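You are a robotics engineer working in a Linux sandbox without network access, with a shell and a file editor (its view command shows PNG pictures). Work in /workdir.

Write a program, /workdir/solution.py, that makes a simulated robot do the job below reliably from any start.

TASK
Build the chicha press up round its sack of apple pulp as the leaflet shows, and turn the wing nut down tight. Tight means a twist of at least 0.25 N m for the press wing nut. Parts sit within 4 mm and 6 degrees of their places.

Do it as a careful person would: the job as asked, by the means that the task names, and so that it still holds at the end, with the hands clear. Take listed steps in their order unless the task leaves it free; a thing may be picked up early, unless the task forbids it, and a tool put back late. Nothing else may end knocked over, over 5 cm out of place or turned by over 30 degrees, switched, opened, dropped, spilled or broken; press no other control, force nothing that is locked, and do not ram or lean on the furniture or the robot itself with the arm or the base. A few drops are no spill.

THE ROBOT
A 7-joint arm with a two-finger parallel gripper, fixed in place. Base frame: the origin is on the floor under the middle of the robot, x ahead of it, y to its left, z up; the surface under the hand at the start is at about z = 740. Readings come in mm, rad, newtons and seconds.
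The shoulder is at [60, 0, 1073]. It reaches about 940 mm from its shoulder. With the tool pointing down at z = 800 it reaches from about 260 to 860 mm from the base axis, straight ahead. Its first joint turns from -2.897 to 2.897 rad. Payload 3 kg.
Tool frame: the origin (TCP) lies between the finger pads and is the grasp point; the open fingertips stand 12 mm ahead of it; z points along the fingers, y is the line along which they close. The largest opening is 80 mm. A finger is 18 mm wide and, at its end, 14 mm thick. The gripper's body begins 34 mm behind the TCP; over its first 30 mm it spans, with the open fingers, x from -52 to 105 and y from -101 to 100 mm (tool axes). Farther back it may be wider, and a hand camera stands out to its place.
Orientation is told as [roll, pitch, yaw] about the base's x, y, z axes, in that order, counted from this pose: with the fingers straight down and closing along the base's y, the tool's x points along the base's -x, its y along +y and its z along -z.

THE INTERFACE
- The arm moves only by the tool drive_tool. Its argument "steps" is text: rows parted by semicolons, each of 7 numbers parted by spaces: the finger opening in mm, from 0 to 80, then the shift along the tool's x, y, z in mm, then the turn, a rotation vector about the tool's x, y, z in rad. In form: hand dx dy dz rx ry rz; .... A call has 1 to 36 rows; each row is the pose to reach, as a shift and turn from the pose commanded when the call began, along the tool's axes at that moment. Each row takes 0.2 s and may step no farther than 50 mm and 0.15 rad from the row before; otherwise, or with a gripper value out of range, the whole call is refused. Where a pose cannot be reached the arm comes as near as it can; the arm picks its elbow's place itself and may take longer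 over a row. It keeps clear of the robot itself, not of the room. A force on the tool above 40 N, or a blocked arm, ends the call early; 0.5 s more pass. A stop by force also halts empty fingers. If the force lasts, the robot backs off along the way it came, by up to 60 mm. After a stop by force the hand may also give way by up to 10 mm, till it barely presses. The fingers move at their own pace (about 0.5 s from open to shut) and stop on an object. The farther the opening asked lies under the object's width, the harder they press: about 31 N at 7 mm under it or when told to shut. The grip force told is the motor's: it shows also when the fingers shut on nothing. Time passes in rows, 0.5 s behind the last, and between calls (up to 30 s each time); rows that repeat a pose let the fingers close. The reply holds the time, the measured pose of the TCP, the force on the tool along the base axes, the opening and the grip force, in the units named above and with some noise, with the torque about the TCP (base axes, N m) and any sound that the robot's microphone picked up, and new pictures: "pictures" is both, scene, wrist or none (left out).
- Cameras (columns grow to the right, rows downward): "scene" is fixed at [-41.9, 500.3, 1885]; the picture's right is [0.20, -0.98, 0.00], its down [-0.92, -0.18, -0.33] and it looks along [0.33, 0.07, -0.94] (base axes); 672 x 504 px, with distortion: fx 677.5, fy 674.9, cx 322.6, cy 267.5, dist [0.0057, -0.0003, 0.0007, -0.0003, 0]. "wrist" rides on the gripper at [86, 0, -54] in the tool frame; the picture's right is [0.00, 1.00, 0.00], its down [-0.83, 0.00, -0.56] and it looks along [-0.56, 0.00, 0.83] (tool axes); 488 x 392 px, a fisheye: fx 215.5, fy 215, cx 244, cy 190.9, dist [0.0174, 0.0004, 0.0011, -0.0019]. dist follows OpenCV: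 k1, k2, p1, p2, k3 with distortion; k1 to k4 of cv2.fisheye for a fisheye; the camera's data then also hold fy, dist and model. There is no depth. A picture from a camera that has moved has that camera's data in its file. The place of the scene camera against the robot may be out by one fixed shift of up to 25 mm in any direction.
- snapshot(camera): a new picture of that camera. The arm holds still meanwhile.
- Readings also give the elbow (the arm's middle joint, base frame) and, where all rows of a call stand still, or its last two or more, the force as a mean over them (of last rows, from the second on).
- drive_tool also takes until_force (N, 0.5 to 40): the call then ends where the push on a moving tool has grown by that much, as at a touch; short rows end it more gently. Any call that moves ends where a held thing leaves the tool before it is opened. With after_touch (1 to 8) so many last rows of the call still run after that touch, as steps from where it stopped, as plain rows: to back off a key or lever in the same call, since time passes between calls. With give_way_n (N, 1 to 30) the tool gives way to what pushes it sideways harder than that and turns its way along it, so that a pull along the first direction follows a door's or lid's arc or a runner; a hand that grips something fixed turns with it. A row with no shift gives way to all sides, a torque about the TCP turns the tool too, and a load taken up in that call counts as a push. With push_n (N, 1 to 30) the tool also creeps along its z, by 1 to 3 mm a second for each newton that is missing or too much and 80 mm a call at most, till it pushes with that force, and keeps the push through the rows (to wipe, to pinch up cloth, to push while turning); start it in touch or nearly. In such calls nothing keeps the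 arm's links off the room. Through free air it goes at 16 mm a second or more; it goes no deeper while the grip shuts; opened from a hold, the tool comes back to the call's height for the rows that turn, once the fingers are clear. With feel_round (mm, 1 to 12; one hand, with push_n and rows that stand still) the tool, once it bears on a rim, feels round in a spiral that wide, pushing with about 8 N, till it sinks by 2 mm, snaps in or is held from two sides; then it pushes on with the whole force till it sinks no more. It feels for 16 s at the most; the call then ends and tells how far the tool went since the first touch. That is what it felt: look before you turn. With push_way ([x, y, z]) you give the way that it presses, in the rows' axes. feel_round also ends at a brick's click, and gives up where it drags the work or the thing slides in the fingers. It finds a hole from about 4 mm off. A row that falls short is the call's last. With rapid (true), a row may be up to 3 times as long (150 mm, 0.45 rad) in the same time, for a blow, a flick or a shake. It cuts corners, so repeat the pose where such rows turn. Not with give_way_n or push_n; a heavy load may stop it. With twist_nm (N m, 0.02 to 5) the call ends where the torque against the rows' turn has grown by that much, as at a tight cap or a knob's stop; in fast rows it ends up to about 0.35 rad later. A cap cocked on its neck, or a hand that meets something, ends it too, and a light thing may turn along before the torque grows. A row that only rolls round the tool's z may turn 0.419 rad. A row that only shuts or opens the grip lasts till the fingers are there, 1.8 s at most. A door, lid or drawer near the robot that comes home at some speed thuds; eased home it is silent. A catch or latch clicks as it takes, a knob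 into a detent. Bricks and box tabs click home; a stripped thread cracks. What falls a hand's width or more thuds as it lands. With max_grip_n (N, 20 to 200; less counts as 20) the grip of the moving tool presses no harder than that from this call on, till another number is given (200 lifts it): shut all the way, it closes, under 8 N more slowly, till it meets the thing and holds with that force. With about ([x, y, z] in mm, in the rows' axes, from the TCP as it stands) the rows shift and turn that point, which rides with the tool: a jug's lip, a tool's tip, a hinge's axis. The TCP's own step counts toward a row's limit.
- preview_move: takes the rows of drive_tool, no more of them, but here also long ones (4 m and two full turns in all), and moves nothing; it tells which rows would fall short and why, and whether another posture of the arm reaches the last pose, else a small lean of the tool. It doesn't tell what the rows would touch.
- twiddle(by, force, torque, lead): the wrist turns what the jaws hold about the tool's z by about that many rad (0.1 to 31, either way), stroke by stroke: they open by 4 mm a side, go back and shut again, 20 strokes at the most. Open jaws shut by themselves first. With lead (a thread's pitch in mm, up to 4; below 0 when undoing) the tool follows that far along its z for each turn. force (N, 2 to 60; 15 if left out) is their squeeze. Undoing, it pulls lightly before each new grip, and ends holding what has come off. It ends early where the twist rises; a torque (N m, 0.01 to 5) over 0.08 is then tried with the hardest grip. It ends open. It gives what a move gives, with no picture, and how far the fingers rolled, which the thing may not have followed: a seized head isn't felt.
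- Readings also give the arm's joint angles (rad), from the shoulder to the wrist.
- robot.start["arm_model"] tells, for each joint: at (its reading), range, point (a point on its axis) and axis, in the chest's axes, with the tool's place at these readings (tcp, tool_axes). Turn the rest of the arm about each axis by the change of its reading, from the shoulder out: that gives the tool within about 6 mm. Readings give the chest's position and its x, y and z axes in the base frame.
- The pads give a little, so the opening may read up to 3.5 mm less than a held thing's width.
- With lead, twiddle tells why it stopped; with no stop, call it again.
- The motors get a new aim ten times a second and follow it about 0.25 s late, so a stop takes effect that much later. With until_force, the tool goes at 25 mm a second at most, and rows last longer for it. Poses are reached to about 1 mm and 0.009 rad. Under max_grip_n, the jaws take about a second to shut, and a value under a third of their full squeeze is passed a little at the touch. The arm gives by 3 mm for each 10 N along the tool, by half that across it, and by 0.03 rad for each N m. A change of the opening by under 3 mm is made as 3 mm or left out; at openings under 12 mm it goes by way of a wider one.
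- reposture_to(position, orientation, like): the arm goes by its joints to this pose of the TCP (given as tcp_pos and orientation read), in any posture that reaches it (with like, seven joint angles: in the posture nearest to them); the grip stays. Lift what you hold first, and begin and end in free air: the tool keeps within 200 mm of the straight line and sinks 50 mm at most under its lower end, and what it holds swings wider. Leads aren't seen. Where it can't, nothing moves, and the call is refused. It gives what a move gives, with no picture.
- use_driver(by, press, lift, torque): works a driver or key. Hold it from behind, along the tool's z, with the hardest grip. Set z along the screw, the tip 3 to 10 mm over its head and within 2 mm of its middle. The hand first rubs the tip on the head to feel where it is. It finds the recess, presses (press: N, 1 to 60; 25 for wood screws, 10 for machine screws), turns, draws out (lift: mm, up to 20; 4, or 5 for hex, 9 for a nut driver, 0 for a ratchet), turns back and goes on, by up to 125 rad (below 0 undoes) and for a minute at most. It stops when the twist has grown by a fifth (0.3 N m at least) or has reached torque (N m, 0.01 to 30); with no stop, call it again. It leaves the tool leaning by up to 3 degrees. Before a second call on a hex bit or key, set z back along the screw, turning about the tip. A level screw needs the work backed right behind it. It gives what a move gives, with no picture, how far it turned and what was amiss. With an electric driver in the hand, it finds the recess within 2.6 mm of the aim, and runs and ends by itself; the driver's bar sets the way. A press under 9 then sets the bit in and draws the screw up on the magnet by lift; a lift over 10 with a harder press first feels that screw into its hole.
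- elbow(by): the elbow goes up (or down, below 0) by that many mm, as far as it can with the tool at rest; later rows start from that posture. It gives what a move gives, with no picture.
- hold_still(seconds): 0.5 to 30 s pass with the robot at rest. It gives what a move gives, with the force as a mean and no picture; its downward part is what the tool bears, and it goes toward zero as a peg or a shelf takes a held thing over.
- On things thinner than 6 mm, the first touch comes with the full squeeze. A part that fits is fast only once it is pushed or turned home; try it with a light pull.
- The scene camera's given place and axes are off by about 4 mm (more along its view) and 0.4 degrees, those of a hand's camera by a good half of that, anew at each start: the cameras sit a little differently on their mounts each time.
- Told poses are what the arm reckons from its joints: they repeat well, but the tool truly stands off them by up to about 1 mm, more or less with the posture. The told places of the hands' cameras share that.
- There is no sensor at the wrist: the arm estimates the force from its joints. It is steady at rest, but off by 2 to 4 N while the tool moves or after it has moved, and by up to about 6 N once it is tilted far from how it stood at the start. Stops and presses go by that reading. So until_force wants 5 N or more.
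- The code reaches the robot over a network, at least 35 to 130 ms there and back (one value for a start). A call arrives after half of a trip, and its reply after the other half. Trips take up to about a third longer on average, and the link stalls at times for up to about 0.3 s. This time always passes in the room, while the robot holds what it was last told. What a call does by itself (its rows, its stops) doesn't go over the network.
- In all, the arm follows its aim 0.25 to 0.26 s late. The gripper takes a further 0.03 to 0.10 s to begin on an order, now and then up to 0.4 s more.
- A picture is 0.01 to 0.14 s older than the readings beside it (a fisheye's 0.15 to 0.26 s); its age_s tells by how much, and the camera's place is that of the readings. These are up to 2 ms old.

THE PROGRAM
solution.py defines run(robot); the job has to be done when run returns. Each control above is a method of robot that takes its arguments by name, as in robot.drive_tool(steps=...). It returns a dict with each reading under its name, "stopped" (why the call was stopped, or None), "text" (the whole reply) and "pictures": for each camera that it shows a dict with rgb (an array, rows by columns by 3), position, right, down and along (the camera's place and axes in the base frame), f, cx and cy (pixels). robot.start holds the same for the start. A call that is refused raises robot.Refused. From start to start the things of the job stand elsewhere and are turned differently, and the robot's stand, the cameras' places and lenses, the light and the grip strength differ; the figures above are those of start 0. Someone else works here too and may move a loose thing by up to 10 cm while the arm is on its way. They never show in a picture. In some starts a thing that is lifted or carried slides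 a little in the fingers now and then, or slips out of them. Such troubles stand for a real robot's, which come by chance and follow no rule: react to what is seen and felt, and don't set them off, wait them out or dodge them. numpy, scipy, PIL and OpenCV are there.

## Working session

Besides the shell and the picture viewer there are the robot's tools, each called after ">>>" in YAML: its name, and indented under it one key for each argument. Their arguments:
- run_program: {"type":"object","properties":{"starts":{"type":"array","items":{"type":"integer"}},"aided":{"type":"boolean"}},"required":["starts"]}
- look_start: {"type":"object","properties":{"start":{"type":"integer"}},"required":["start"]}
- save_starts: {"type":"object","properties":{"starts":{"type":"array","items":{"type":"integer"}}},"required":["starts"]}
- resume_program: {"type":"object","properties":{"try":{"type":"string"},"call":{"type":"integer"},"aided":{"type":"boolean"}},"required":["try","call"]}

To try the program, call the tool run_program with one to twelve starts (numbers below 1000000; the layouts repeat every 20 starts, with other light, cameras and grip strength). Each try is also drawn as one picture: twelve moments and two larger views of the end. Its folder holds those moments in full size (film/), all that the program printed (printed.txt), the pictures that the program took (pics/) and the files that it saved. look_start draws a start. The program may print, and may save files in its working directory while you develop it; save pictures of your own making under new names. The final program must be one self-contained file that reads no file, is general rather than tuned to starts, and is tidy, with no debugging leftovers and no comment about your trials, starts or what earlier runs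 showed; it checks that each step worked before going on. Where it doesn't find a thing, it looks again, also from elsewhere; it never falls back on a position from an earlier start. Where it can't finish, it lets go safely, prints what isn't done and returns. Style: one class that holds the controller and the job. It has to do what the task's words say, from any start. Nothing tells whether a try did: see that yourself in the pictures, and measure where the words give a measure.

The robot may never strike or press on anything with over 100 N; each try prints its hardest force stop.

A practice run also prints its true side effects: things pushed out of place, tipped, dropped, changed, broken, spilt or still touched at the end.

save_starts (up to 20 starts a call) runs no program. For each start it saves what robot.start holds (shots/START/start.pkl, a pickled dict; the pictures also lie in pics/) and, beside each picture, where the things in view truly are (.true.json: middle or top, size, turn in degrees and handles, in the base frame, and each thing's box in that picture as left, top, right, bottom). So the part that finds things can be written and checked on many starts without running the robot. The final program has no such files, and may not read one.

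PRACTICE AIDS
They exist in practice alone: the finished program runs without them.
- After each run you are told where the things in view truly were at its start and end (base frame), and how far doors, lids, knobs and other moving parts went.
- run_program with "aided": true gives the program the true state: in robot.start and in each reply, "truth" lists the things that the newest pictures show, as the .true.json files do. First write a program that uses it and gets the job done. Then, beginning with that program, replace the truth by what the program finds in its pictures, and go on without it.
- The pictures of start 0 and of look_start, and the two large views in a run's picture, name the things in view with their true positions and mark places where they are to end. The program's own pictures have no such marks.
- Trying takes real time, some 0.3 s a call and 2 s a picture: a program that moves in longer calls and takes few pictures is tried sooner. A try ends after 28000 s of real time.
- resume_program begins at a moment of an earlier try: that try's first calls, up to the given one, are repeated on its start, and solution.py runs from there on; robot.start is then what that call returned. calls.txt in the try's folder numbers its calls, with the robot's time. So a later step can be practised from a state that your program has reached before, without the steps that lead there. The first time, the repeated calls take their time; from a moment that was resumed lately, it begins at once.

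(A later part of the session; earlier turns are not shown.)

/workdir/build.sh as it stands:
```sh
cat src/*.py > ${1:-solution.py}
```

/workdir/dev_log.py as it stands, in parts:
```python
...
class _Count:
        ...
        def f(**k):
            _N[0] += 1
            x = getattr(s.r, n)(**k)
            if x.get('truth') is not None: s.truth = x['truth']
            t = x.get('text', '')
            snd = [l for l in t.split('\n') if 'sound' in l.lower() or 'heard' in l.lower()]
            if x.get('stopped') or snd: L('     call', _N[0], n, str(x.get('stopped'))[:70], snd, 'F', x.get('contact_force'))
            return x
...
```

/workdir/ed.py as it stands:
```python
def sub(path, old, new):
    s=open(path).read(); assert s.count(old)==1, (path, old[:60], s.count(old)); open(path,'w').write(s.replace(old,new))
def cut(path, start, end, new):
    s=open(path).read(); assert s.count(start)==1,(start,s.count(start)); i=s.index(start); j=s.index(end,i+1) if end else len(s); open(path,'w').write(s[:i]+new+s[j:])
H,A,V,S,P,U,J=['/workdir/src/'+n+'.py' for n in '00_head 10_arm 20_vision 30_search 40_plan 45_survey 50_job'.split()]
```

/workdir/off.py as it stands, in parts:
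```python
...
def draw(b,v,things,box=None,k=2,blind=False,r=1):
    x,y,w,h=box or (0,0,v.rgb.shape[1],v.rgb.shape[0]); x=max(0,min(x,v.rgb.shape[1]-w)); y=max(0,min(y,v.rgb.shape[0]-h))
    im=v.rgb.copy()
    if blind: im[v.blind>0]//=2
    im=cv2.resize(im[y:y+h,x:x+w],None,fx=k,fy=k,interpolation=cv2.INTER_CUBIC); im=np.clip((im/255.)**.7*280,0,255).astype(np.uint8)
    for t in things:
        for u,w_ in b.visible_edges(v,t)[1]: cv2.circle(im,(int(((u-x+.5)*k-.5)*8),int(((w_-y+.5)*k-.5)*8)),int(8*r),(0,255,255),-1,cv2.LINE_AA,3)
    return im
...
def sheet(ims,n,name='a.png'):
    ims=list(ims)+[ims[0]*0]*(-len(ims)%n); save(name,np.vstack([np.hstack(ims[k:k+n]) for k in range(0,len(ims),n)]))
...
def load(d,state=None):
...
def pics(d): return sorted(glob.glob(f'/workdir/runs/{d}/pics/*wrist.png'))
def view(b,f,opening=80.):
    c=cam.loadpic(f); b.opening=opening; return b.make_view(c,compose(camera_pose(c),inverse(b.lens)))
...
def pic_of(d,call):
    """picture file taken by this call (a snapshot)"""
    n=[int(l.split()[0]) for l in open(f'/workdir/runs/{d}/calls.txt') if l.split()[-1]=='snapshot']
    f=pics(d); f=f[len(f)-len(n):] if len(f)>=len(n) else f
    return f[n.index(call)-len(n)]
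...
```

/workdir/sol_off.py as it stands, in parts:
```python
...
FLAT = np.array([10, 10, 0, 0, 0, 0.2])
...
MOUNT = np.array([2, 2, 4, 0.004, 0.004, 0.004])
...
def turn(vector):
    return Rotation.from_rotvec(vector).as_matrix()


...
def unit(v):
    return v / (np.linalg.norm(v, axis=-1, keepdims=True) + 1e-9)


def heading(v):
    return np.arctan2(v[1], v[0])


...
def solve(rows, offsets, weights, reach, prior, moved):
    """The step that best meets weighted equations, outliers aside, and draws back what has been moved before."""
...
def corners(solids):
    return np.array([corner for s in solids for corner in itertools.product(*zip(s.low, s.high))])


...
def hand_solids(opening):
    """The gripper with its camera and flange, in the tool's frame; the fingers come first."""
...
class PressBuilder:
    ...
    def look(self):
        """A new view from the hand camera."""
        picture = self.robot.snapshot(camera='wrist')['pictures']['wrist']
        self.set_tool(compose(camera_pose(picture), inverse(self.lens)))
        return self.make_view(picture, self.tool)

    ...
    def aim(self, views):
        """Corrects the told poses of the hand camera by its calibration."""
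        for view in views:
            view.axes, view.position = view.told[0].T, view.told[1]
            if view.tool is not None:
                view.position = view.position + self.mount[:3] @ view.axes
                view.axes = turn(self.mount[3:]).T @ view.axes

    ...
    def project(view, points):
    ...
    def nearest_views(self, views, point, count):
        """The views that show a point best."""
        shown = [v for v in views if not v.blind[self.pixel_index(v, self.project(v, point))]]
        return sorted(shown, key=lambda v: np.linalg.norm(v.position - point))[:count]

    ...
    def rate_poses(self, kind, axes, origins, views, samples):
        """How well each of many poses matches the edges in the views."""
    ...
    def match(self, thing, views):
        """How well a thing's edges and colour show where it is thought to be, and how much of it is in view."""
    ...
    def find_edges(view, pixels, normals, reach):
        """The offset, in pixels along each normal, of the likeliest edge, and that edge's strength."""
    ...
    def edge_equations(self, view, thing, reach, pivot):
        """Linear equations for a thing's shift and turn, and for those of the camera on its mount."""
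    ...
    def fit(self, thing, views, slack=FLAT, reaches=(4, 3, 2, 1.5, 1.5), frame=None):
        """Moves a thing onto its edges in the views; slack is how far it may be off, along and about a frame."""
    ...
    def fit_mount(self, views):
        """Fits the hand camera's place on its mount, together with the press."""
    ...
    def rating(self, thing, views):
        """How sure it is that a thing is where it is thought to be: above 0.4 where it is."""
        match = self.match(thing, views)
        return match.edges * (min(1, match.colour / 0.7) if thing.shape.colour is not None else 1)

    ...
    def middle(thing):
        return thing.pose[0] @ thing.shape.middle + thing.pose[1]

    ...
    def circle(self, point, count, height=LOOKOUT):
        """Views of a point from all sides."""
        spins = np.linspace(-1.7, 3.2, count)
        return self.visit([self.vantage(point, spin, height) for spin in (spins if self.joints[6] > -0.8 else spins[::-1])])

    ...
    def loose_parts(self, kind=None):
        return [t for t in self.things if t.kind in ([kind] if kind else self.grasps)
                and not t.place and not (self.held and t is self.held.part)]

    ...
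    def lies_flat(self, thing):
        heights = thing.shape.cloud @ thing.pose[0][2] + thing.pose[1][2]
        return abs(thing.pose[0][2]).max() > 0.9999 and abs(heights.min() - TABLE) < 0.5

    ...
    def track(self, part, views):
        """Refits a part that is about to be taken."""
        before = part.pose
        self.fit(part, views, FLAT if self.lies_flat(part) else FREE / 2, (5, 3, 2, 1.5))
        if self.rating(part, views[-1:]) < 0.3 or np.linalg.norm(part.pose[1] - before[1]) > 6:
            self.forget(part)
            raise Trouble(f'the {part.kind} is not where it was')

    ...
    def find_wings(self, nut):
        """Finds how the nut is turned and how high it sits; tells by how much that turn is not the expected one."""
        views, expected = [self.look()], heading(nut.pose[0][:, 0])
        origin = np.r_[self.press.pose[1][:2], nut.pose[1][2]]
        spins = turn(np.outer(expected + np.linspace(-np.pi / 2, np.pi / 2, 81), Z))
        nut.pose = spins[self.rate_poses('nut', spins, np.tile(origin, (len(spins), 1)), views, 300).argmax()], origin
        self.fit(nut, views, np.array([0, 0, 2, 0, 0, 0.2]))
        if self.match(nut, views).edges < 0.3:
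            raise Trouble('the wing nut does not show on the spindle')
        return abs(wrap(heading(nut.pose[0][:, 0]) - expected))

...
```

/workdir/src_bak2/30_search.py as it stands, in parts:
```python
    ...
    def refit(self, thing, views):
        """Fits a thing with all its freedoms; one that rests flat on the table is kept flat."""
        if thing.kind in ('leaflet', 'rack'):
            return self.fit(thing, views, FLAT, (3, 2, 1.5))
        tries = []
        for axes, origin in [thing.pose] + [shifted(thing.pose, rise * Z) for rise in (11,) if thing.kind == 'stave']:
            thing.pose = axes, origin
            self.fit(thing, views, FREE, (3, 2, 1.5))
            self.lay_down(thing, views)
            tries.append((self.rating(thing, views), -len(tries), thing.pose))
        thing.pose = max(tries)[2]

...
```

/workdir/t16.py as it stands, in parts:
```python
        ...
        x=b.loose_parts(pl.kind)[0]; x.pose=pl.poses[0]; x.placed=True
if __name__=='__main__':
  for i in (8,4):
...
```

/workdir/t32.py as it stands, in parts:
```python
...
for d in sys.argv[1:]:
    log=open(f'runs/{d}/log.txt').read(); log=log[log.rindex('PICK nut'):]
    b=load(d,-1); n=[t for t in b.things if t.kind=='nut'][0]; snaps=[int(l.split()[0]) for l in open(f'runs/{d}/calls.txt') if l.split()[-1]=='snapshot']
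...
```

```bash
cd /workdir; python - <<'E'
from ed import *
sub(J,'''        spins = turn(np.outer(expected + np.linspace(-np.pi / 2, np.pi / 2, 81), Z))
        nut.pose = spins[self.rate_poses('nut', spins, np.tile(origin, (len(spins), 1)), views, 300).argmax()], origin
''','''        tries = []
        for angle in expected + np.linspace(-np.pi / 2, np.pi / 2, 49):
            nut.pose = turn(angle * Z), origin
            tries.append((self.rating(nut, views), angle))
        nut.pose = turn(max(tries)[1] * Z), origin
''')
E
for s in 48 50 51; do echo == $s; grep -v "posture" runs/024_start$s/log.txt | grep -B6 -A5 "above 40\|40 N\|too high\|limit" | cut -c1-190 | head -30; done; grep -h "call.*drive_tool" runs/024*/log.txt | sed 's/.*drive_tool //; s/row [0-9]*//; s/ F .*//' | sort | uniq -c
```

```text
== 48
PICK washer [300.4 395.8 746. ]  cost 5.5 w56 open 69 tilt 20/20 drop 0 call 489 t 1027.6 cpu 149
   track [0.9 1.1 0. ] [-0.  -0.   0.3] rate 0.36  true [('asher', array([-0.2,  0.1, -0. ]), -82.0, 0)]
   track [0.5 0.6 0. ] [-0.  -0.   0.7] rate 0.46  true [('asher', array([-0.8, -0.4, -0. ]), -82.0, 0)]
     call 496 drive_tool stopped in row 4: the held thing left the tool; the commanded pose is  [] F [0.4, -2.2, 0.4]
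  !! pick the washer did not get through (stopped in row 4: the held thing left the tool; the commanded pose is now the measured one) | call 496
RECOVER held True 24.2 at [297.8 396.2 807.3] call 496
     call 497 drive_tool stopped in row 3: the force on the tool passed its limit at 40 N (the  [] F [0.3, 2.2, -5.8]
   examine washer score 0.00 misfit 0.62 known False seated False 505
   rested [ 0.9  0.1  0.1  2.1 -0.   1.  -3. ] 2
 inspect [297.8 396.2 770. ] before: missing washer:1 | low []
   -> missing  | low [] call 515
PICK washer [299.3 372.5 746. ]  cost 1.2 w56 open 69 tilt 10/10 drop 0 call 515 t 1090.0 cpu 158
== 50
PICK nut [389.3 -96.  754. ]  cost 0.0 w36 open 49 tilt 0/0 drop 0 call 364 t 689.2 cpu 112
   track [-1.3  1.3  0. ] [-0.   0.  -0.3] rate 0.69  true [('g nut', array([2.1, 0.7, 0. ]), 169.0, 0)]
   track [-0.4  0.1  0. ] [0. 0. 0.] rate 0.65  true [('g nut', array([2.4, 0.6, 0. ]), 169.0, 0)]
   hold [ 0.8  0.4 -1.9] [-0.3 -1.3  0.1] rate 0.73 call 372  true [('g nut', array([ 1.3,  0.5, -2.6]), 169.0, 0)]
   held at 35.8 joints [-0.1  0.1 -0.2  2.9  0.1  0.2 -3.3]
   hold [0. 0. 0.] [ 0.4  0.2 -0.1] rate 0.73 call 374  true []
     call 376 drive_tool stopped in row 10: the force on the tool passed its limit at 40 N (the [] F [0.3, -0.7, -2.1]
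  nut spin 2.20 False call 377 t 715.3 z 232.6 yaw -0.436 q7 0.99 F [-0.3, -1.4, 2.5] T [-0.01, 0.27, 0.02] w 35.8
   open 41 at [481.4 268.7 972.6] F [-0.3, -1.4, 2.5] call 377
   put True call 379  true []
   seat fit nut True [-0.6  0.1  0. ] [-0.7 -1.5  0. ] edges 0.71 
   seated, calls 1  true []
== 51
  nut spin 3.17 False call 392 t 784.6 z 236.2 yaw -1.499 q7 0.98 F [3.5, 0.7, 5.0] T [-0.1, 0.34, 0.07] w 36.0
   open 50 at [ 565.1 -254.4  976.2] F [3.5, 0.7, 5.0] call 392
  wings off 0.00 z 218.0 -> 218.7 yaw 1.641
  nut spin 3.16 False call 400 t 804.4 z 236.2 yaw -1.511 q7 0.97 F [3.8, -0.8, 5.5] T [-0.33, -0.15, 0.06] w 36.0
   open 50 at [ 565.1 -255.1  976.2] F [3.8, -0.8, 5.5] call 400
  wings off 0.01 z 218.0 -> 216.6 yaw -1.505
     call 407 drive_tool stopped in row 1: the force on the tool passed its limit at 40 N (the  [] F [-0.8, 0.1, 2.1]
     call 408 drive_tool stopped in row 2: the held thing left the tool; the commanded pose is  [] F [-1.8, -1.9, 1.4]
  nut spin 3.17 True call 408 t 818.5 z 234.6 yaw 1.627 q7 -2.14 F [-1.8, -1.9, 1.4] T [-0.02, -0.27, 0.1] w 36.0
   open 50 at [ 565.2 -254.   974.6] F [-1.8, -1.9, 1.4] call 408
  wings off 0.00 z 216.6 -> 216.7 yaw -1.509
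  nut spin 3.17 False call 416 t 832.6 z 234.0 yaw -1.532 q7 0.98 F [9.5, -1.9, 4.6] T [-0.27, 0.11, 0.06] w 36.0
     43 stopped in : the force on the tool changed by as much as was ask []
     52 stopped in : the force on the tool changed by as much as was aske []
      2 stopped in : the force on the tool passed its limit at 40 N (the  []
      1 stopped in : the force on the tool passed its limit at 40 N (the []
      4 stopped in : the held thing left the tool; the commanded pose is  []
      7 stopped in : the torque grew by the amount asked; the commanded  []
      1 stopped in : the torque grew by the amount asked; the commanded p []
```

```bash
cd /workdir; for s in 40 44 45 46 47 48 50 51; do echo == $s $(head -30 runs/024_start$s/log.txt | grep "^press"); grep -v "posture\|track" runs/024_start$s/log.txt | sed -n '/PICK hoop/,/PICK plate/p' | grep -v "PICK plate" | sed 's/array//; s/stopped in row/row/; s/the force on the tool changed by as much as was aske//' | cut -c1-150; grep "seat fit hoop" runs/024_start$s/log.txt | tail -1 | cut -c1-150;  done
```

```text
== 40 press [326.3 496.6 740. ] -134.9 mount [-1.1 2.1 -2.6] call 33
PICK hoop [694.6 359.6 749.5]  cost 5.9 w18 open 31 tilt 40/40 drop 1 call 252 t 527.1 cpu 100
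   hold [-2.9 -0.2 -1.5] [ 1.9 -1.  -1.3] rate 0.86 call 261  true [(' hoop', ([-0.6, -2.5,  0.1]), 20.0, 0)]
   held at 18.4 joints [ 0.7  0.9 -0.   1.5 -0.7  1.2 -0.8]
     call 262 drive_tool row 6: the held thing left the tool; the commanded pose is  [] F [-0.8, 0.2, -1.7]
  !! travel the arm did not get to its goal (row 6: the held thing left the tool; the commanded pose is now the measured one) | call 262
  !! put the arm did not get to its goal (row 6: the held thing left the tool; the commanded pose is now the measured one) | call 262
RECOVER held True 0.0 at [563.9 385.6 879.7] call 262
 inspect [563.9 385.6 770. ] before: missing hoop:1 | low []
   -> missing  | low [] call 272
   rested [ 0.6  0.3  0.   1.8 -0.   1.1  1.5] 2
PICK hoop [657.5 390.4 749.5]  cost 5.9 w18 open 31 tilt 40/40 drop 1 call 274 t 585.0 cpu 107
   hold [-2.5  0.1 -2. ] [-2.1 -0.7  1.1] rate 0.87 call 284  true [(' hoop', ([-2.6, -0.3, -0.6]), 16.0, 1)]
   held at 18.0 joints [0.3 1.1 0.1 1.1 0.4 1.5 0.7]
   hold [-0.2 -0.1  0.1] [0.1 0.2 0.2] rate 0.84 call 287  true [(' hoop', ([ 1.2, -1.7,  0.6]), 160.0, 1)]
   open 23 at [383.9 533.9 907.8] F [-0.3, 2.1, -2.5] call 290
   put True call 292  true [(' hoop', ([-0.3, -1.6,  0.5]), 160.0, 0)]
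   seat fit hoop True [-1.   0.6  0.1] [ 0.6  0.5 -0. ] edges 0.79 
   seated, calls 1  true [(' hoop', ([-0.3, -1.6,  0.5]), 160.0, 0)]
   seat fit hoop True [ 0.5 -0.8  1.7] [ 0.5 -0.1 -0.5] edges 0.79  true [(' hoop', array([-0.3, -1.6,  0.5]), 160.0, 0), ('block', array([ 15.7, -14.
== 44 press [530.8 319.2 740. ] -179.9 mount [2.2 5.2 2.4] call 33
PICK hoop [ 705.4 -103.3  749.5]  cost 5.9 w18 open 31 tilt 40/40 drop 1 call 227 t 483.4 cpu 87
   hold [-2.6 -0.3 -1.5] [ 2.  -0.7 -1.2] rate 0.92 call 237  true [(' hoop', ([-1.2,  1.1,  1. ]), -117.0, 1)]
   held at 16.4 joints [-0.2  0.9  0.3  1.3 -0.6  1.6 -0.3]
   hold [ 0.3  0.1 -0.7] [-0.2  0.6 -0.4] rate 0.87 call 239  true [(' hoop', ([-1.2, -0.1, -0. ]), -81.0, 1)]
   open 23 at [465.2 340.2 912.3] F [0.3, 0.8, -0.7] call 240
   put True call 242  true [(' hoop', ([-0.8, -0.2,  0.5]), -81.0, 0)]
   seat fit hoop True [0.2 0.4 0.5] [ 0.5 -0.2 -0. ] edges 0.82 
   seated, calls 1  true [(' hoop', ([-0.8, -0.2,  0.5]), -81.0, 0)]
   rested [ 0.4  0.   0.3  2.1 -0.   1.  -0.5] 2
   seat fit hoop True [-0.3 -0.6  1.5] [-0.1 -0.2 -0.5] edges 0.79  true [(' hoop', array([-0.8, -0.2,  0.5]), -81.0, 0), ('block', array([  0.2, -20.
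== 45 press [396. 424.4 740. ] -135.0 mount [ 2.9 0. -3. ] call 33
PICK hoop [769.4 357.5 749.5]  cost 6.0 w18 open 31 tilt 40/40 drop 1 call 276 t 585.1 cpu 108
   hold [-2.7  0.3 -2.1] [-2.2 -0.7  1.2] rate 0.89 call 285  true [(' hoop', ([ 1.9,  0.1, -0.2]), 18.0, 1)]
   held at 17.9 joints [ 0.5  1.   0.   1.3 -1.1  0.3 -1.7]
   hold [-0.2  0.2  0.1] [-0.1  0.4  0.1] rate 0.84 call 288  true [(' hoop', ([-1. , -1.6,  0.1]), -118.0, 1)]
   open 23 at [446.5 377.5 912.2] F [-0.6, 0.3, -3.0] call 291
   put True call 293  true [(' hoop', ([-1. , -1.4, -0.5]), -118.0, 0)]
   seat fit hoop True [0.4 0.5 1.3] [-0.3 -0.8 -0. ] edges 0.75 
   seated, calls 1  true [(' hoop', ([-1. , -1.4, -0.5]), -118.0, 0)]
   seat fit hoop True [-0.5 -1.6  1.1] [-0.1 -0.3 -0.4] edges 0.75  true [(' hoop', array([-1. , -1.4, -0.5]), -118.0, 0), ('block', array([ 14. , -16
== 46 press [580.2 270.2 740. ] -179.5 mount [ 3. -0. -3.7] call 33
PICK hoop [ 648.  -196.1  749.5]  cost 5.8 w18 open 31 tilt 40/40 drop 1 call 366 t 772.2 cpu 131
   hold [-1.3  1.1 -3.2] [-2.  -0.4  1.4] rate 0.83 call 375  true [(' hoop', ([ 1. , -1.7, -2.6]), -171.0, 0)]
   held at 17.9 joints [-0.1  1.  -0.1  1.2 -0.5  1.3 -0.8]
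   hold [ 0.8  0.4 -0.6] [ 0.5 -0.4  0.3] rate 0.80 call 378  true [(' hoop', ([-1.7, -0.5, -2.7]), 68.0, 0)]
     call 380 drive_tool row 8:  [] F [-3.2, -1.2, -0.7]
   open 23 at [513.6 248.  914.1] F [-3.2, -1.2, -0.7] call 380
   put True call 382  true [(' hoop', ([-2.2, -2.2, -0.5]), 70.0, 0)]
   seat fit hoop False [-0.2 -2.5  2.6] [-0.8  0.2 -0. ] edges 0.80 
   examine hoop score 0.78 misfit 0.00 known True seated True 391
   seated, calls 9  true [(' hoop', ([-2.2, -2.2, -0.5]), 70.0, 0)]
   seat fit hoop False [-0.2 -2.5  2.6] [-0.8  0.2 -0. ] edges 0.80 
== 47 press [479.5 270. 740. ] -180.0 mount [-0.3 1.6 -3.7] call 33
PICK hoop [ 613.8 -134.6  749.5]  cost 5.8 w18 open 31 tilt 40/40 drop 1 call 219 t 444.7 cpu 92
   hold [-2.5  0.3 -1.8] [ 2.  -0.8 -1. ] rate 0.84 call 228  true [(' hoop', ([-0.3,  0.4, -0.6]), 7.0, 0)]
   held at 17.5 joints [-0.4  0.9  0.2  1.3  0.1  1.5  0.4]
   hold [-0.3  0.1  0.2] [0.2 0.3 0. ] rate 0.73 call 230  true [(' hoop', ([-0.6,  0.4, -0.2]), 25.0, 1)]
     call 232 drive_tool row 8:  [] F [0.3, -0.1, -3.3]
   hold [-0.4  0.1  0.5] [0.2 0.2 0.2] rate 0.80 call 234  true [(' hoop', ([-1.2,  0.1, -0. ]), 24.0, 1)]
   open 23 at [499.  335.4 907.9] F [0.3, 0.2, -0.9] call 236
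   put True call 238  true [(' hoop', ([-1.5, -0. ,  0.5]), 25.0, 0)]
   seat fit hoop True [-0.  -0.1  1.1] [-0.2  0.1 -0. ] edges 0.73 
   seated, calls 1  true [(' hoop', ([-1.5, -0. ,  0.5]), 25.0, 0)]
   seat fit hoop True [-1.6  0.2  1.2] [ 0.2  0.4 -0.1] edges 0.78  true [(' hoop', array([-1.5, -0. ,  0.5]), 25.0, 0), ('block', array([-0.5, 20. , 
== 48 press [395.8 494.7 740. ] -134.9 mount [ 1.1 2.4 -0.8] call 33
PICK hoop [698.5 241.7 749.5]  cost 5.9 w18 open 31 tilt 40/40 drop 1 call 385 t 822.4 cpu 130
   hold [-2.7  0.2 -1.9] [-2.1 -0.6  1.3] rate 0.91 call 395  true [(' hoop', ([-1.7, -0.5, -0.5]), 34.0, 0)]
   held at 18.2 joints [ 0.4  1.1 -0.4  1.   0.6  1.7  0.3]
   hold [-0.2 -0.1 -0.1] [-0.   0.4  0.2] rate 0.86 call 397  true [(' hoop', ([-0.9, -1.6, -0.4]), 100.0, 1)]
   open 23 at [446.8 448.  912.4] F [-1.2, -1.1, -2.4] call 400
   put True call 402  true [(' hoop', ([ 0.2, -1.7,  0.5]), 100.0, 0)]
   seat fit hoop True [ 1.1 -0.   1.1] [-0.5 -0.2 -0. ] edges 0.78 
   seated, calls 1  true [(' hoop', ([ 0.2, -1.7,  0.5]), 100.0, 0)]
   seat fit hoop True [ 0.1 -1.5  1.4] [-0.1  0.1 -0.3] edges 0.80  true [(' hoop', array([ 0.2, -1.7,  0.5]), 100.0, 0), ('block', array([-13.8,  15.
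== 50 press [480.2 269.4 740. ] -180.0 mount [-0.2 4.1 -4.7] call 33
PICK hoop [ 575.4 -114.8  749.5]  cost 5.8 w18 open 31 tilt 40/40 drop 1 call 243 t 480.5 cpu 97
   hold [-2.8  0.4 -2.3] [-2.5 -0.3  1.1] rate 0.82 call 252  true [(' hoop', ([-0.4, -1.3, -0.3]), -98.0, 0)]
   held at 16.4 joints [-0.2  0.7  0.1  1.7 -0.7  1.2 -0.6]
   hold [-0.2  0.   0.2] [-0.1  0.1 -0.1] rate 0.84 call 254  true [(' hoop', ([-0.1, -1.3,  0.5]), -75.0, 1)]
   open 23 at [548.  254.1 914.2] F [0.6, -1.3, -2.3] call 257
   put True call 259  true [(' hoop', ([ 0.8, -3.4,  0.5]), -77.0, 0)]
   seat fit hoop True [ 1.4 -1.4  1.3] [-0.7 -0.6  0. ] edges 0.74 
   seated, calls 1  true [(' hoop', ([ 0.8, -3.4,  0.5]), -77.0, 0)]
   seat fit hoop False [ 1.2 -3.8  1.5] [-0.1  0.1 -0.1] edges 0.80  true [(' hoop', array([ 0.8, -3.4,  0.5]), -77.0, 0), ('block', array([-0.2, 21.6
== 51 press [ 564. -254.1 740. ] 135.0 mount [-0.8 0.6 -2.2] call 33
PICK hoop [ 385.2 -680.3  749.5]  cost 5.9 w18 open 31 tilt 40/40 drop 1 call 245 t 506.8 cpu 90
   hold [-2.9 -0.1 -1.1] [-1.9 -0.8  1.1] rate 0.90 call 255  true [(' hoop', ([ 1.6, -1.7, -0.5]), -107.0, 0)]
   held at 18.2 joints [-1.2  0.9  0.1  1.8 -0.6 -0.2 -2.8]
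   hold [ 0.1  0.  -0.3] [0.1 0.2 0.2] rate 0.84 call 259  true [(' hoop', ([ 1.4,  0.6, -0.9]), 6.0, 1)]
   open 23 at [ 502.8 -223.1  913.4] F [-0.8, -2.8, -0.7] call 262
   put True call 264  true [(' hoop', ([ 0.1,  0. , -0.5]), 6.0, 0)]
   seat fit hoop True [-1.1 -1.   1.4] [-0.1  0.1 -0. ] edges 0.83 
   seated, calls 1  true [(' hoop', ([ 0.1,  0. , -0.5]), 6.0, 0)]
   seat fit hoop True [-0.5  0.5  1.8] [-0.2  0.1 -0.3] edges 0.77  true [(' hoop', array([ 0.1,  0. , -0.5]), 6.0, 0), ('block', array([-13.9, -16. ,
```

```bash
cd /workdir; export OMP_NUM_THREADS=1 OPENBLAS_NUM_THREADS=1; cat > t31.py <<'E'
from off import *
import sys
for d in sys.argv[1:]:
    b=load(d,0); P=pics(d); pr=b.press; m0=b.mount; first=pr.pose; others=b.things; b.things=[pr]
    V=[view(b,f) for f in P[1:17]]; near=[v for v in V if np.linalg.norm(v.position-pr.pose[1])<450]
    print(d,'old',m0[:3],np.degrees(m0[3:]),len(near))
    seen=[]
    for k in range(24):
        b.mount=b.random.normal(size=6)*MOUNT*(k>0); pr.pose=first
        b.fit_mount(near)
        if all(np.linalg.norm(b.mount[:3]-m[:3])>.7 for m in seen):
            e=b.match(pr,near).edges
            if e>.6:
                b.aim(V); b.things=others; sc=[]
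                for t in b.loose_parts():
                    p=t.pose; nv=b.nearest_views(V,b.middle(t),5); b.fit(t,nv,FLAT,(3,2,1.5)); sc.append(b.match(t,nv).edges); t.pose=p
                b.things=[pr]
                print('  ',k,b.mount[:3],np.degrees(b.mount[3:]),pr.pose[1][:2],'%.2f'%np.degrees(heading(pr.pose[0][:,0])),'edges %.3f things %.3f'%(e,np.mean(sc)))
        seen.append(b.mount)
E
python t31.py 024_start46 024_start50; cat > t33.py <<'E'
from off import *
ims=[]
for s in (40,44,46,50):
    d='024_start%d'%s; b=load(d,0); v=view(b,pics(d)[3]); im=draw(b,v,[],(70,215,350,125),4)
    for so in hand_solids(80)[:2]:
        for c in corners([so]):
            u=(b.project(v,v.tool[0]@c+v.tool[1])-[70,215]+.5)*4-.5; cv2.circle(im,(int(u[0]),int(u[1])),3,(0,255,255),-1)
    ims.append(im[60:400])
sheet(ims,1)
E
NOBUILD=1 python t33.py
```

```text
024_start46 old [ 3.02 -0.03 -3.71] [-0.55 -0.43 -0.12] 8
   0 [ 0.64  2.03 -0.79] [-0.01  0.15 -0.04] [580.06 270.18] -179.77 edges 0.758 things 0.725
   2 [ 4.2   0.7  -6.81] [-0.51 -0.83 -0.17] [580.36 269.91] -179.12 edges 0.743 things 0.653
   5 [ 1.44  0.69 -1.94] [-0.32 -0.04 -0.08] [580.14 270.15] -179.69 edges 0.761 things 0.725
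   9 [ 4.11 -0.35 -6.05] [-0.68 -0.77 -0.16] [580.3  269.95] -179.31 edges 0.749 things 0.671
   16 [  0.09   5.76 -14.26] [0.05 0.24 0.  ] [580.31 270.16] -179.92 edges 0.711 things 0.525
   21 [ 3.64 -0.61 -5.04] [-0.71 -0.62 -0.15] [580.3  270.05] -179.40 edges 0.757 things 0.692
024_start50 old [-0.23  4.1  -4.68] [0.15 0.11 0.32] 10
   0 [-0.24  4.11 -4.68] [0.15 0.11 0.32] [480.18 269.37] -180.00 edges 0.801 things 0.744
```

View /workdir/v/a.png

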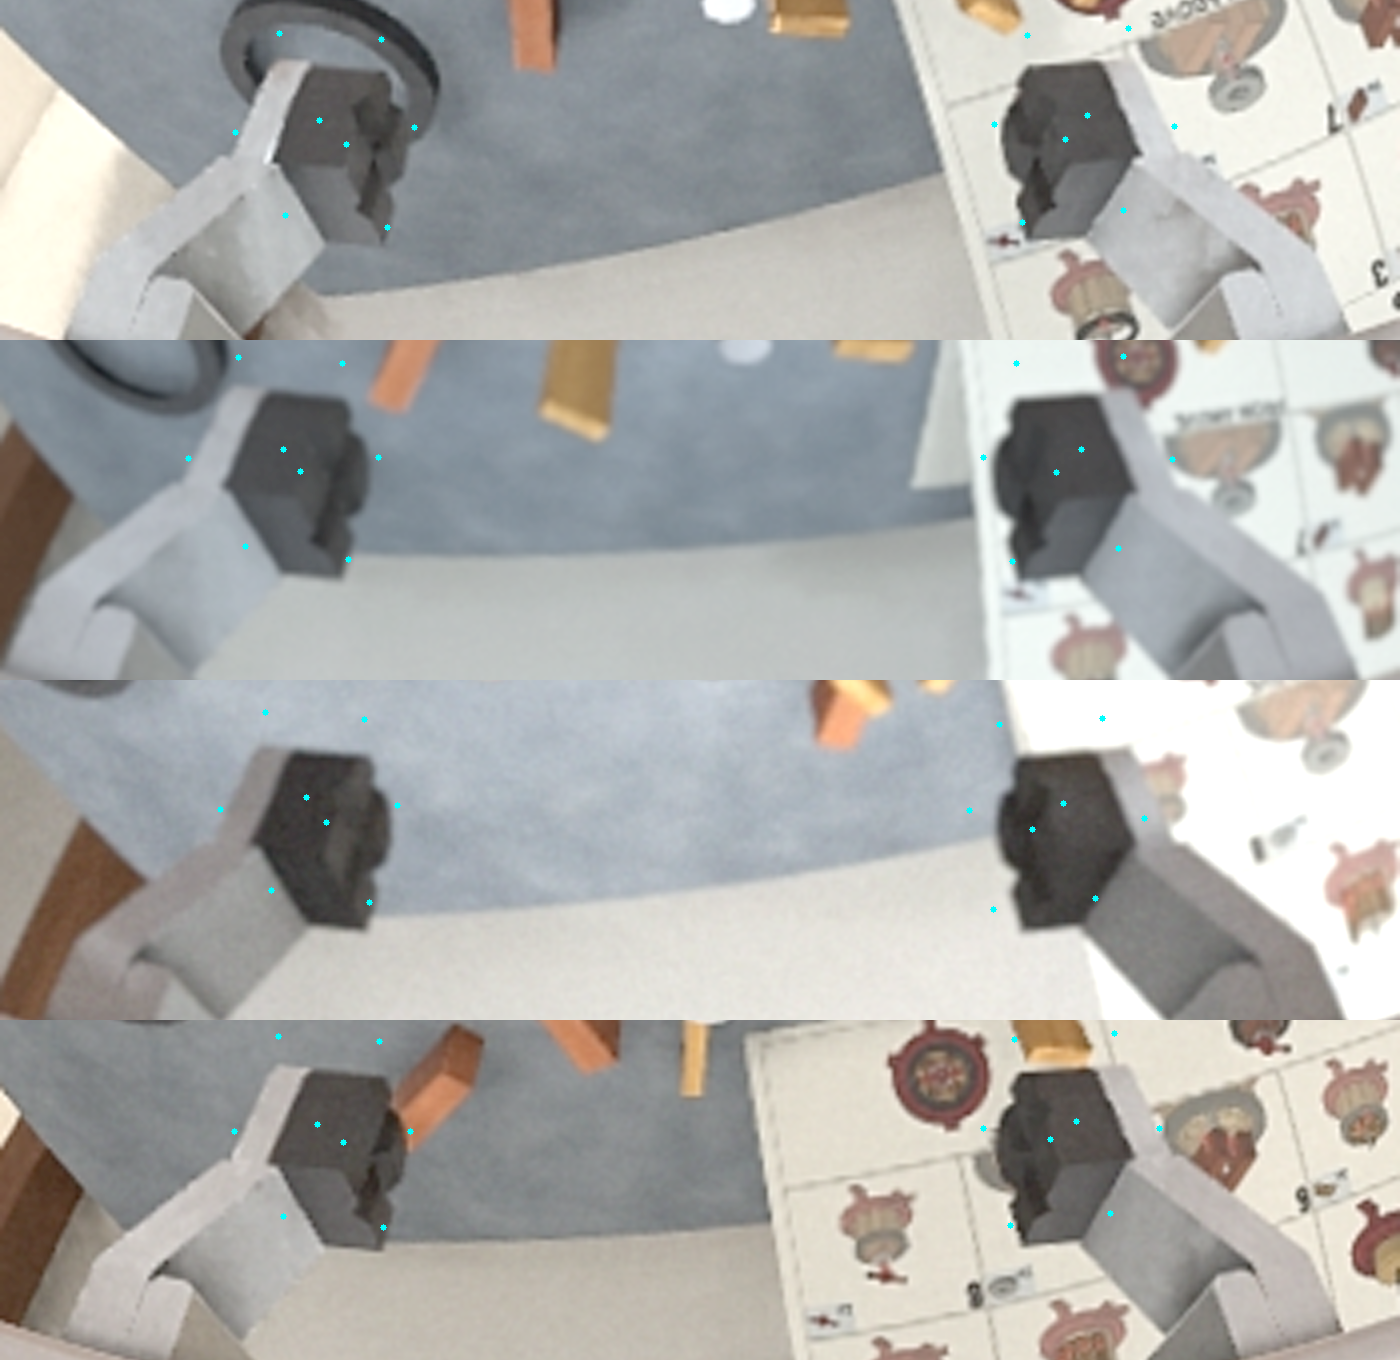

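```bash
cd /workdir; export OMP_NUM_THREADS=1 OPENBLAS_NUM_THREADS=1; cat > t34.py <<'E'
from off import *
import sys,re
def picks(d):
    log=open(f'runs/{d}/log.txt').read(); snaps=[int(l.split()[0]) for l in open(f'runs/{d}/calls.txt') if l.split()[-1]=='snapshot']
    for m in re.finditer(r'PICK (\w+) \[([^\]]*)\].* open (\d+) .*call (\d+).*\n(?:   \(post.*\n)?   track.*\n   track',log):
        c=[s for s in snaps if s>int(m[4])][:2]; yield m[1],np.array(m[2].split(),float),int(m[3]),int(m[4]),c
def bundle(b,obs,reaches):
    size=6+3*len(obs); prior=np.r_[(0.5/MOUNT/3)**2,np.tile([.01,.01,10],len(obs))]
    for reach in reaches:
        eq=[]
        for k,(t,things,V) in enumerate(obs):
            b.things=things; b.aim(V)
            for v in V:
                r,o,w=b.edge_equations(v,t,reach,t.pose[1]); W=np.zeros((len(r),size)); W[:,:6],W[:,6+3*k:9+3*k]=r[:,6:],r[:,[0,1,5]]; eq.append((W,o,w))
        st=solve(*map(np.concatenate,zip(*eq)),reach,prior,np.r_[b.mount,np.zeros(size-6)]); b.mount=b.mount+st[:6]
        for (t,_,_),(dx,dy,s) in zip(obs,st[6:].reshape(-1,3)): t.pose=turn(s*Z)@t.pose[0],t.pose[1]+(dx,dy,0)
if __name__=='__main__':
  for d in sys.argv[1:]:
    b=load(d,0); P=pics(d); m0=b.mount; obs=[]; V0=[view(b,f) for f in P[1:17]]; first=b.things
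    for kind,at,op,call,c in picks(d):
        if kind not in('stave','block'): continue
        q=load(d,'%04d'%call); t=min(q.loose_parts(kind),key=lambda t:np.linalg.norm(q.middle(t)-at))
        if not q.lies_flat(t): continue
        V=[view(b,pic_of(d,k),op) for k in c]
        same=[x for x in first if x.kind==kind and np.linalg.norm(x.pose[1]-t.pose[1])<1.5]
        if same: V+=[v for v in b.nearest_views(V0,b.middle(t),5) if np.linalg.norm(v.position-t.pose[1])<480]
        obs.append((t,q.things,V))
    bundle(b,obs,(5,4,3,3,2,2,1.5,1.5))
    dm=b.mount-m0; print(d,len(obs),'parts',b.mount[:3],np.degrees(b.mount[3:]),' minus press, tool frame',b.lens[0]@dm[:3],np.degrees(dm[3:]),flush=True)
    pickle.dump(b.mount,open(f'v/mount_{d}.pkl','wb'))
E
bash build.sh sol_off.py; export NOBUILD=1; python t34.py 024_start{40,44,45,46,47,48,50,51} > o1.txt 2>&1 & python t34.py 022_start{49,53,54,56} 023_start{63,70} 017_start{1,3} > o2.txt 2>&1; wait; cat o1.txt o2.txt
```

```text
024_start40 11 parts [-0.53  2.13 -2.73] [ 0.04 -0.04  0.38]  minus press, tool frame [ 0.06  0.6  -0.11] [ 0.09 -0.19  0.17]
024_start44 12 parts [2.22 4.56 2.29] [-0.1   0.15  0.18]  minus press, tool frame [0.59 0.07 0.3 ] [-0.12  0.01 -0.03]
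024_start45 13 parts [ 2.8  -0.58 -3.44] [-0.26 -0.2   0.03]  minus press, tool frame [ 0.74 -0.08 -0.03] [-0.09 -0.01  0.  ]
024_start46 13 parts [ 0.42  1.36 -1.45] [-0.15  0.12  0.07]  minus press, tool frame [-2.43 -2.6   1.09] [0.41 0.55 0.2 ]
024_start47 12 parts [-0.88  1.72 -3.74] [-0.2   0.06  0.04]  minus press, tool frame [-0.04 -0.6  -0.06] [0.03 0.06 0.04]
024_start48 14 parts [ 1.45  1.99 -0.5 ] [-0.17  0.02  0.35]  minus press, tool frame [0.15 0.32 0.43] [-0.03 -0.08  0.01]
024_start50 13 parts [-0.81  3.84 -4.68] [0.15 0.19 0.35]  minus press, tool frame [ 0.21 -0.57  0.14] [-0.01  0.08  0.03]
024_start51 12 parts [-0.41  0.22 -1.67] [-0.07  0.06  0.16]  minus press, tool frame [0.06 0.39 0.67] [-0.01 -0.06 -0.09]
022_start49 13 parts [ 2.52  1.14 -3.94] [-0.07  0.34 -0.25]  minus press, tool frame [ 1.39 -0.48 -0.03] [-0.23 -0.02  0.08]
022_start53 11 parts [ 0.43  3.13 -4.4 ] [-0.4   0.04  0.17]  minus press, tool frame [0.92 0.35 0.26] [-0.15 -0.08 -0.01]
022_start54 10 parts [ 2.78  2.   -3.84] [ 0.03  0.14 -0.13]  minus press, tool frame [ 0.69  0.03 -0.12] [-0.1  -0.04  0.02]
022_start56 10 parts [-1.77  1.82 -1.21] [ 0.08 -0.06  0.33]  minus press, tool frame [ 1.1   0.29 -0.1 ] [-0.16 -0.11  0.2 ]
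023_start63 15 parts [ 0.4   0.52 -0.56] [0.1  0.3  0.01]  minus press, tool frame [-0.06  0.29  0.09] [ 0.07 -0.09  0.  ]
023_start70 16 parts [-0.86  1.78 -1.33] [0.09 0.11 0.  ]  minus press, tool frame [-0.32 -0.3   0.27] [0.13 0.06 0.02]
017_start1 12 parts [-1.81 -2.82 -0.43] [-0.03  0.04 -0.18]  minus press, tool frame [ 0.53 -0.04  0.04] [-0.05 -0.06  0.15]
017_start3 12 parts [ 0.31 -0.18  2.04] [ 0.11 -0.03  0.03]  minus press, tool frame [0.97 0.01 0.22] [-0.16 -0.07  0.11]
```

```bash
cd /workdir; export OMP_NUM_THREADS=1 OPENBLAS_NUM_THREADS=1; cat > t35.py <<'E'
from off import *
runs=[f[8:-4] for f in glob.glob('v/mount_*.pkl')]
D=[]
for d in runs:
    b=load(d,0); m=pickle.load(open(f'v/mount_{d}.pkl','rb')); b.mount=m if '46' in d else (m+b.mount)/2
    D.append((d,b,[view(b,f) for f in pics(d)[2:16:3]]))
d,b,_=[x for x in D if x[0]=='024_start40'][0]; v=view(b,pics(d)[3])
def back(u,x):
    px=(np.array(u)+[0,60]+.5)/4-.5+[70,215]; f=(px-v.centre)/v.focal; a=np.linalg.norm(f); a=a/(1+v.dist[0]*a*a); r=np.r_[unit(f)*np.sin(a),np.cos(a)]@v.axes
    o=(v.position-v.tool[1])@v.tool[0]; r=r@v.tool[0]; p=o+r*(x-o[0])/r[0]; return p*[1,-1,1]-40*Y
seg=[((312,62),7,(380,69),7),((302,70),7,(278,153),7),((280,168),6,(317,235),-7),((328,243),-8,(380,245),-8),((271,70),7,(235,150),7),((222,164),7,(92,254),9),((314,250),-8,(255,304),-9)]
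E=np.array([[back(a,x),back(c,y)] for a,x,c,y in seg]); eye=b.lens[1]
for reach in (3,2,1.5,1.5):
  for k,(p,q) in enumerate(E):
    n=unit(np.cross(q-p,p+40*Y-eye)); s=np.linspace(0,1,8); A=[];O=[];W=[];per=[]
    for d,b,V in D:
      for side in (1,-1):
        o_=[]
        for v in V:
            w=lambda P:((P+40*Y)*[1,side,1])@v.tool[0].T+v.tool[1]
            P=p+np.outer(s,q-p); px=b.project(v,w(P)); t=unit(b.project(v,w(P+.1*(q-p)))-px); nr=t[:,::-1]*[-1,1]
            off,c=b.find_edges(v,px,nr,reach); sl=((b.project(v,w(P+.1*n))-px)*nr).sum(1)*10
            A.append(np.c_[sl*(1-s),sl*s]); O.append(off); W.append(np.clip(c/.08-.4,0,1)); o_+=list((off*np.sign(sl))[c>.06])
        per.append(np.median(o_) if o_ else np.nan)
    st=solve(np.vstack(A),np.concatenate(O),np.concatenate(W),reach,np.ones(2)*.1,np.zeros(2)); E[k]+=np.outer(st,n); per=np.reshape(per,(-1,2))
    if reach==1.5: print(k,st,'weight %.2f'%np.concatenate(W).mean(),'side means',np.nanmean(per,0),'sd',np.nanstd(per,0))
print(E.reshape(-1,6).round(2).tolist())
E
NOBUILD=1 python t35.py
```

```text
0 [ 0.   -0.01] weight 1.00 side means [ 0.04 -0.  ] sd [0.45 0.44]
1 [-0.01 -0.02] weight 1.00 side means [ 0.11 -0.16] sd [0.5  0.48]
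2 [-0.02 -0.  ] weight 1.00 side means [ 0.28 -0.31] sd [0.52 0.67]
3 [-0.    0.01] weight 1.00 side means [ 0.05 -0.09] sd [0.5  0.51]
4 [-0.01 -0.01] weight 0.89 side means [ 0.29 -0.28] sd [0.6  0.52]
5 [-0.01 -0.01] weight 0.86 side means [ 0.26 -0.14] sd [0.64 0.35]
6 [-0.   -0.01] weight 0.87 side means [ 0.32 -0.2 ] sd [0.61 0.31]
0 [-0.  0.] weight 1.00 side means [0.04 0.01] sd [0.45 0.44]
1 [-0.   -0.01] weight 1.00 side means [ 0.13 -0.13] sd [0.51 0.48]
2 [ 0. -0.] weight 1.00 side means [ 0.31 -0.28] sd [0.51 0.67]
3 [-0.  0.] weight 1.00 side means [ 0.05 -0.1 ] sd [0.5  0.52]
4 [ 0. -0.] weight 0.88 side means [ 0.31 -0.27] sd [0.6  0.52]
5 [-0. -0.] weight 0.86 side means [ 0.28 -0.12] sd [0.64 0.35]
6 [ 0. -0.] weight 0.87 side means [ 0.33 -0.19] sd [0.61 0.32]
[[6.66, 9.46, 9.27, 6.81, -0.08, 9.02], [6.84, 10.11, 8.27, 7.44, 9.95, -4.8], [6.01, 9.06, -6.38, -7.0, 8.18, -7.25], [-7.98, 6.94, -7.71, -8.17, -0.03, -7.5], [7.19, 15.0, 7.85, 7.18, 15.19, -5.03], [7.44, 16.26, -6.95, 8.63, 26.07, -23.39], [-8.41, 8.04, -9.33, -9.9, 13.68, -18.05]]
```

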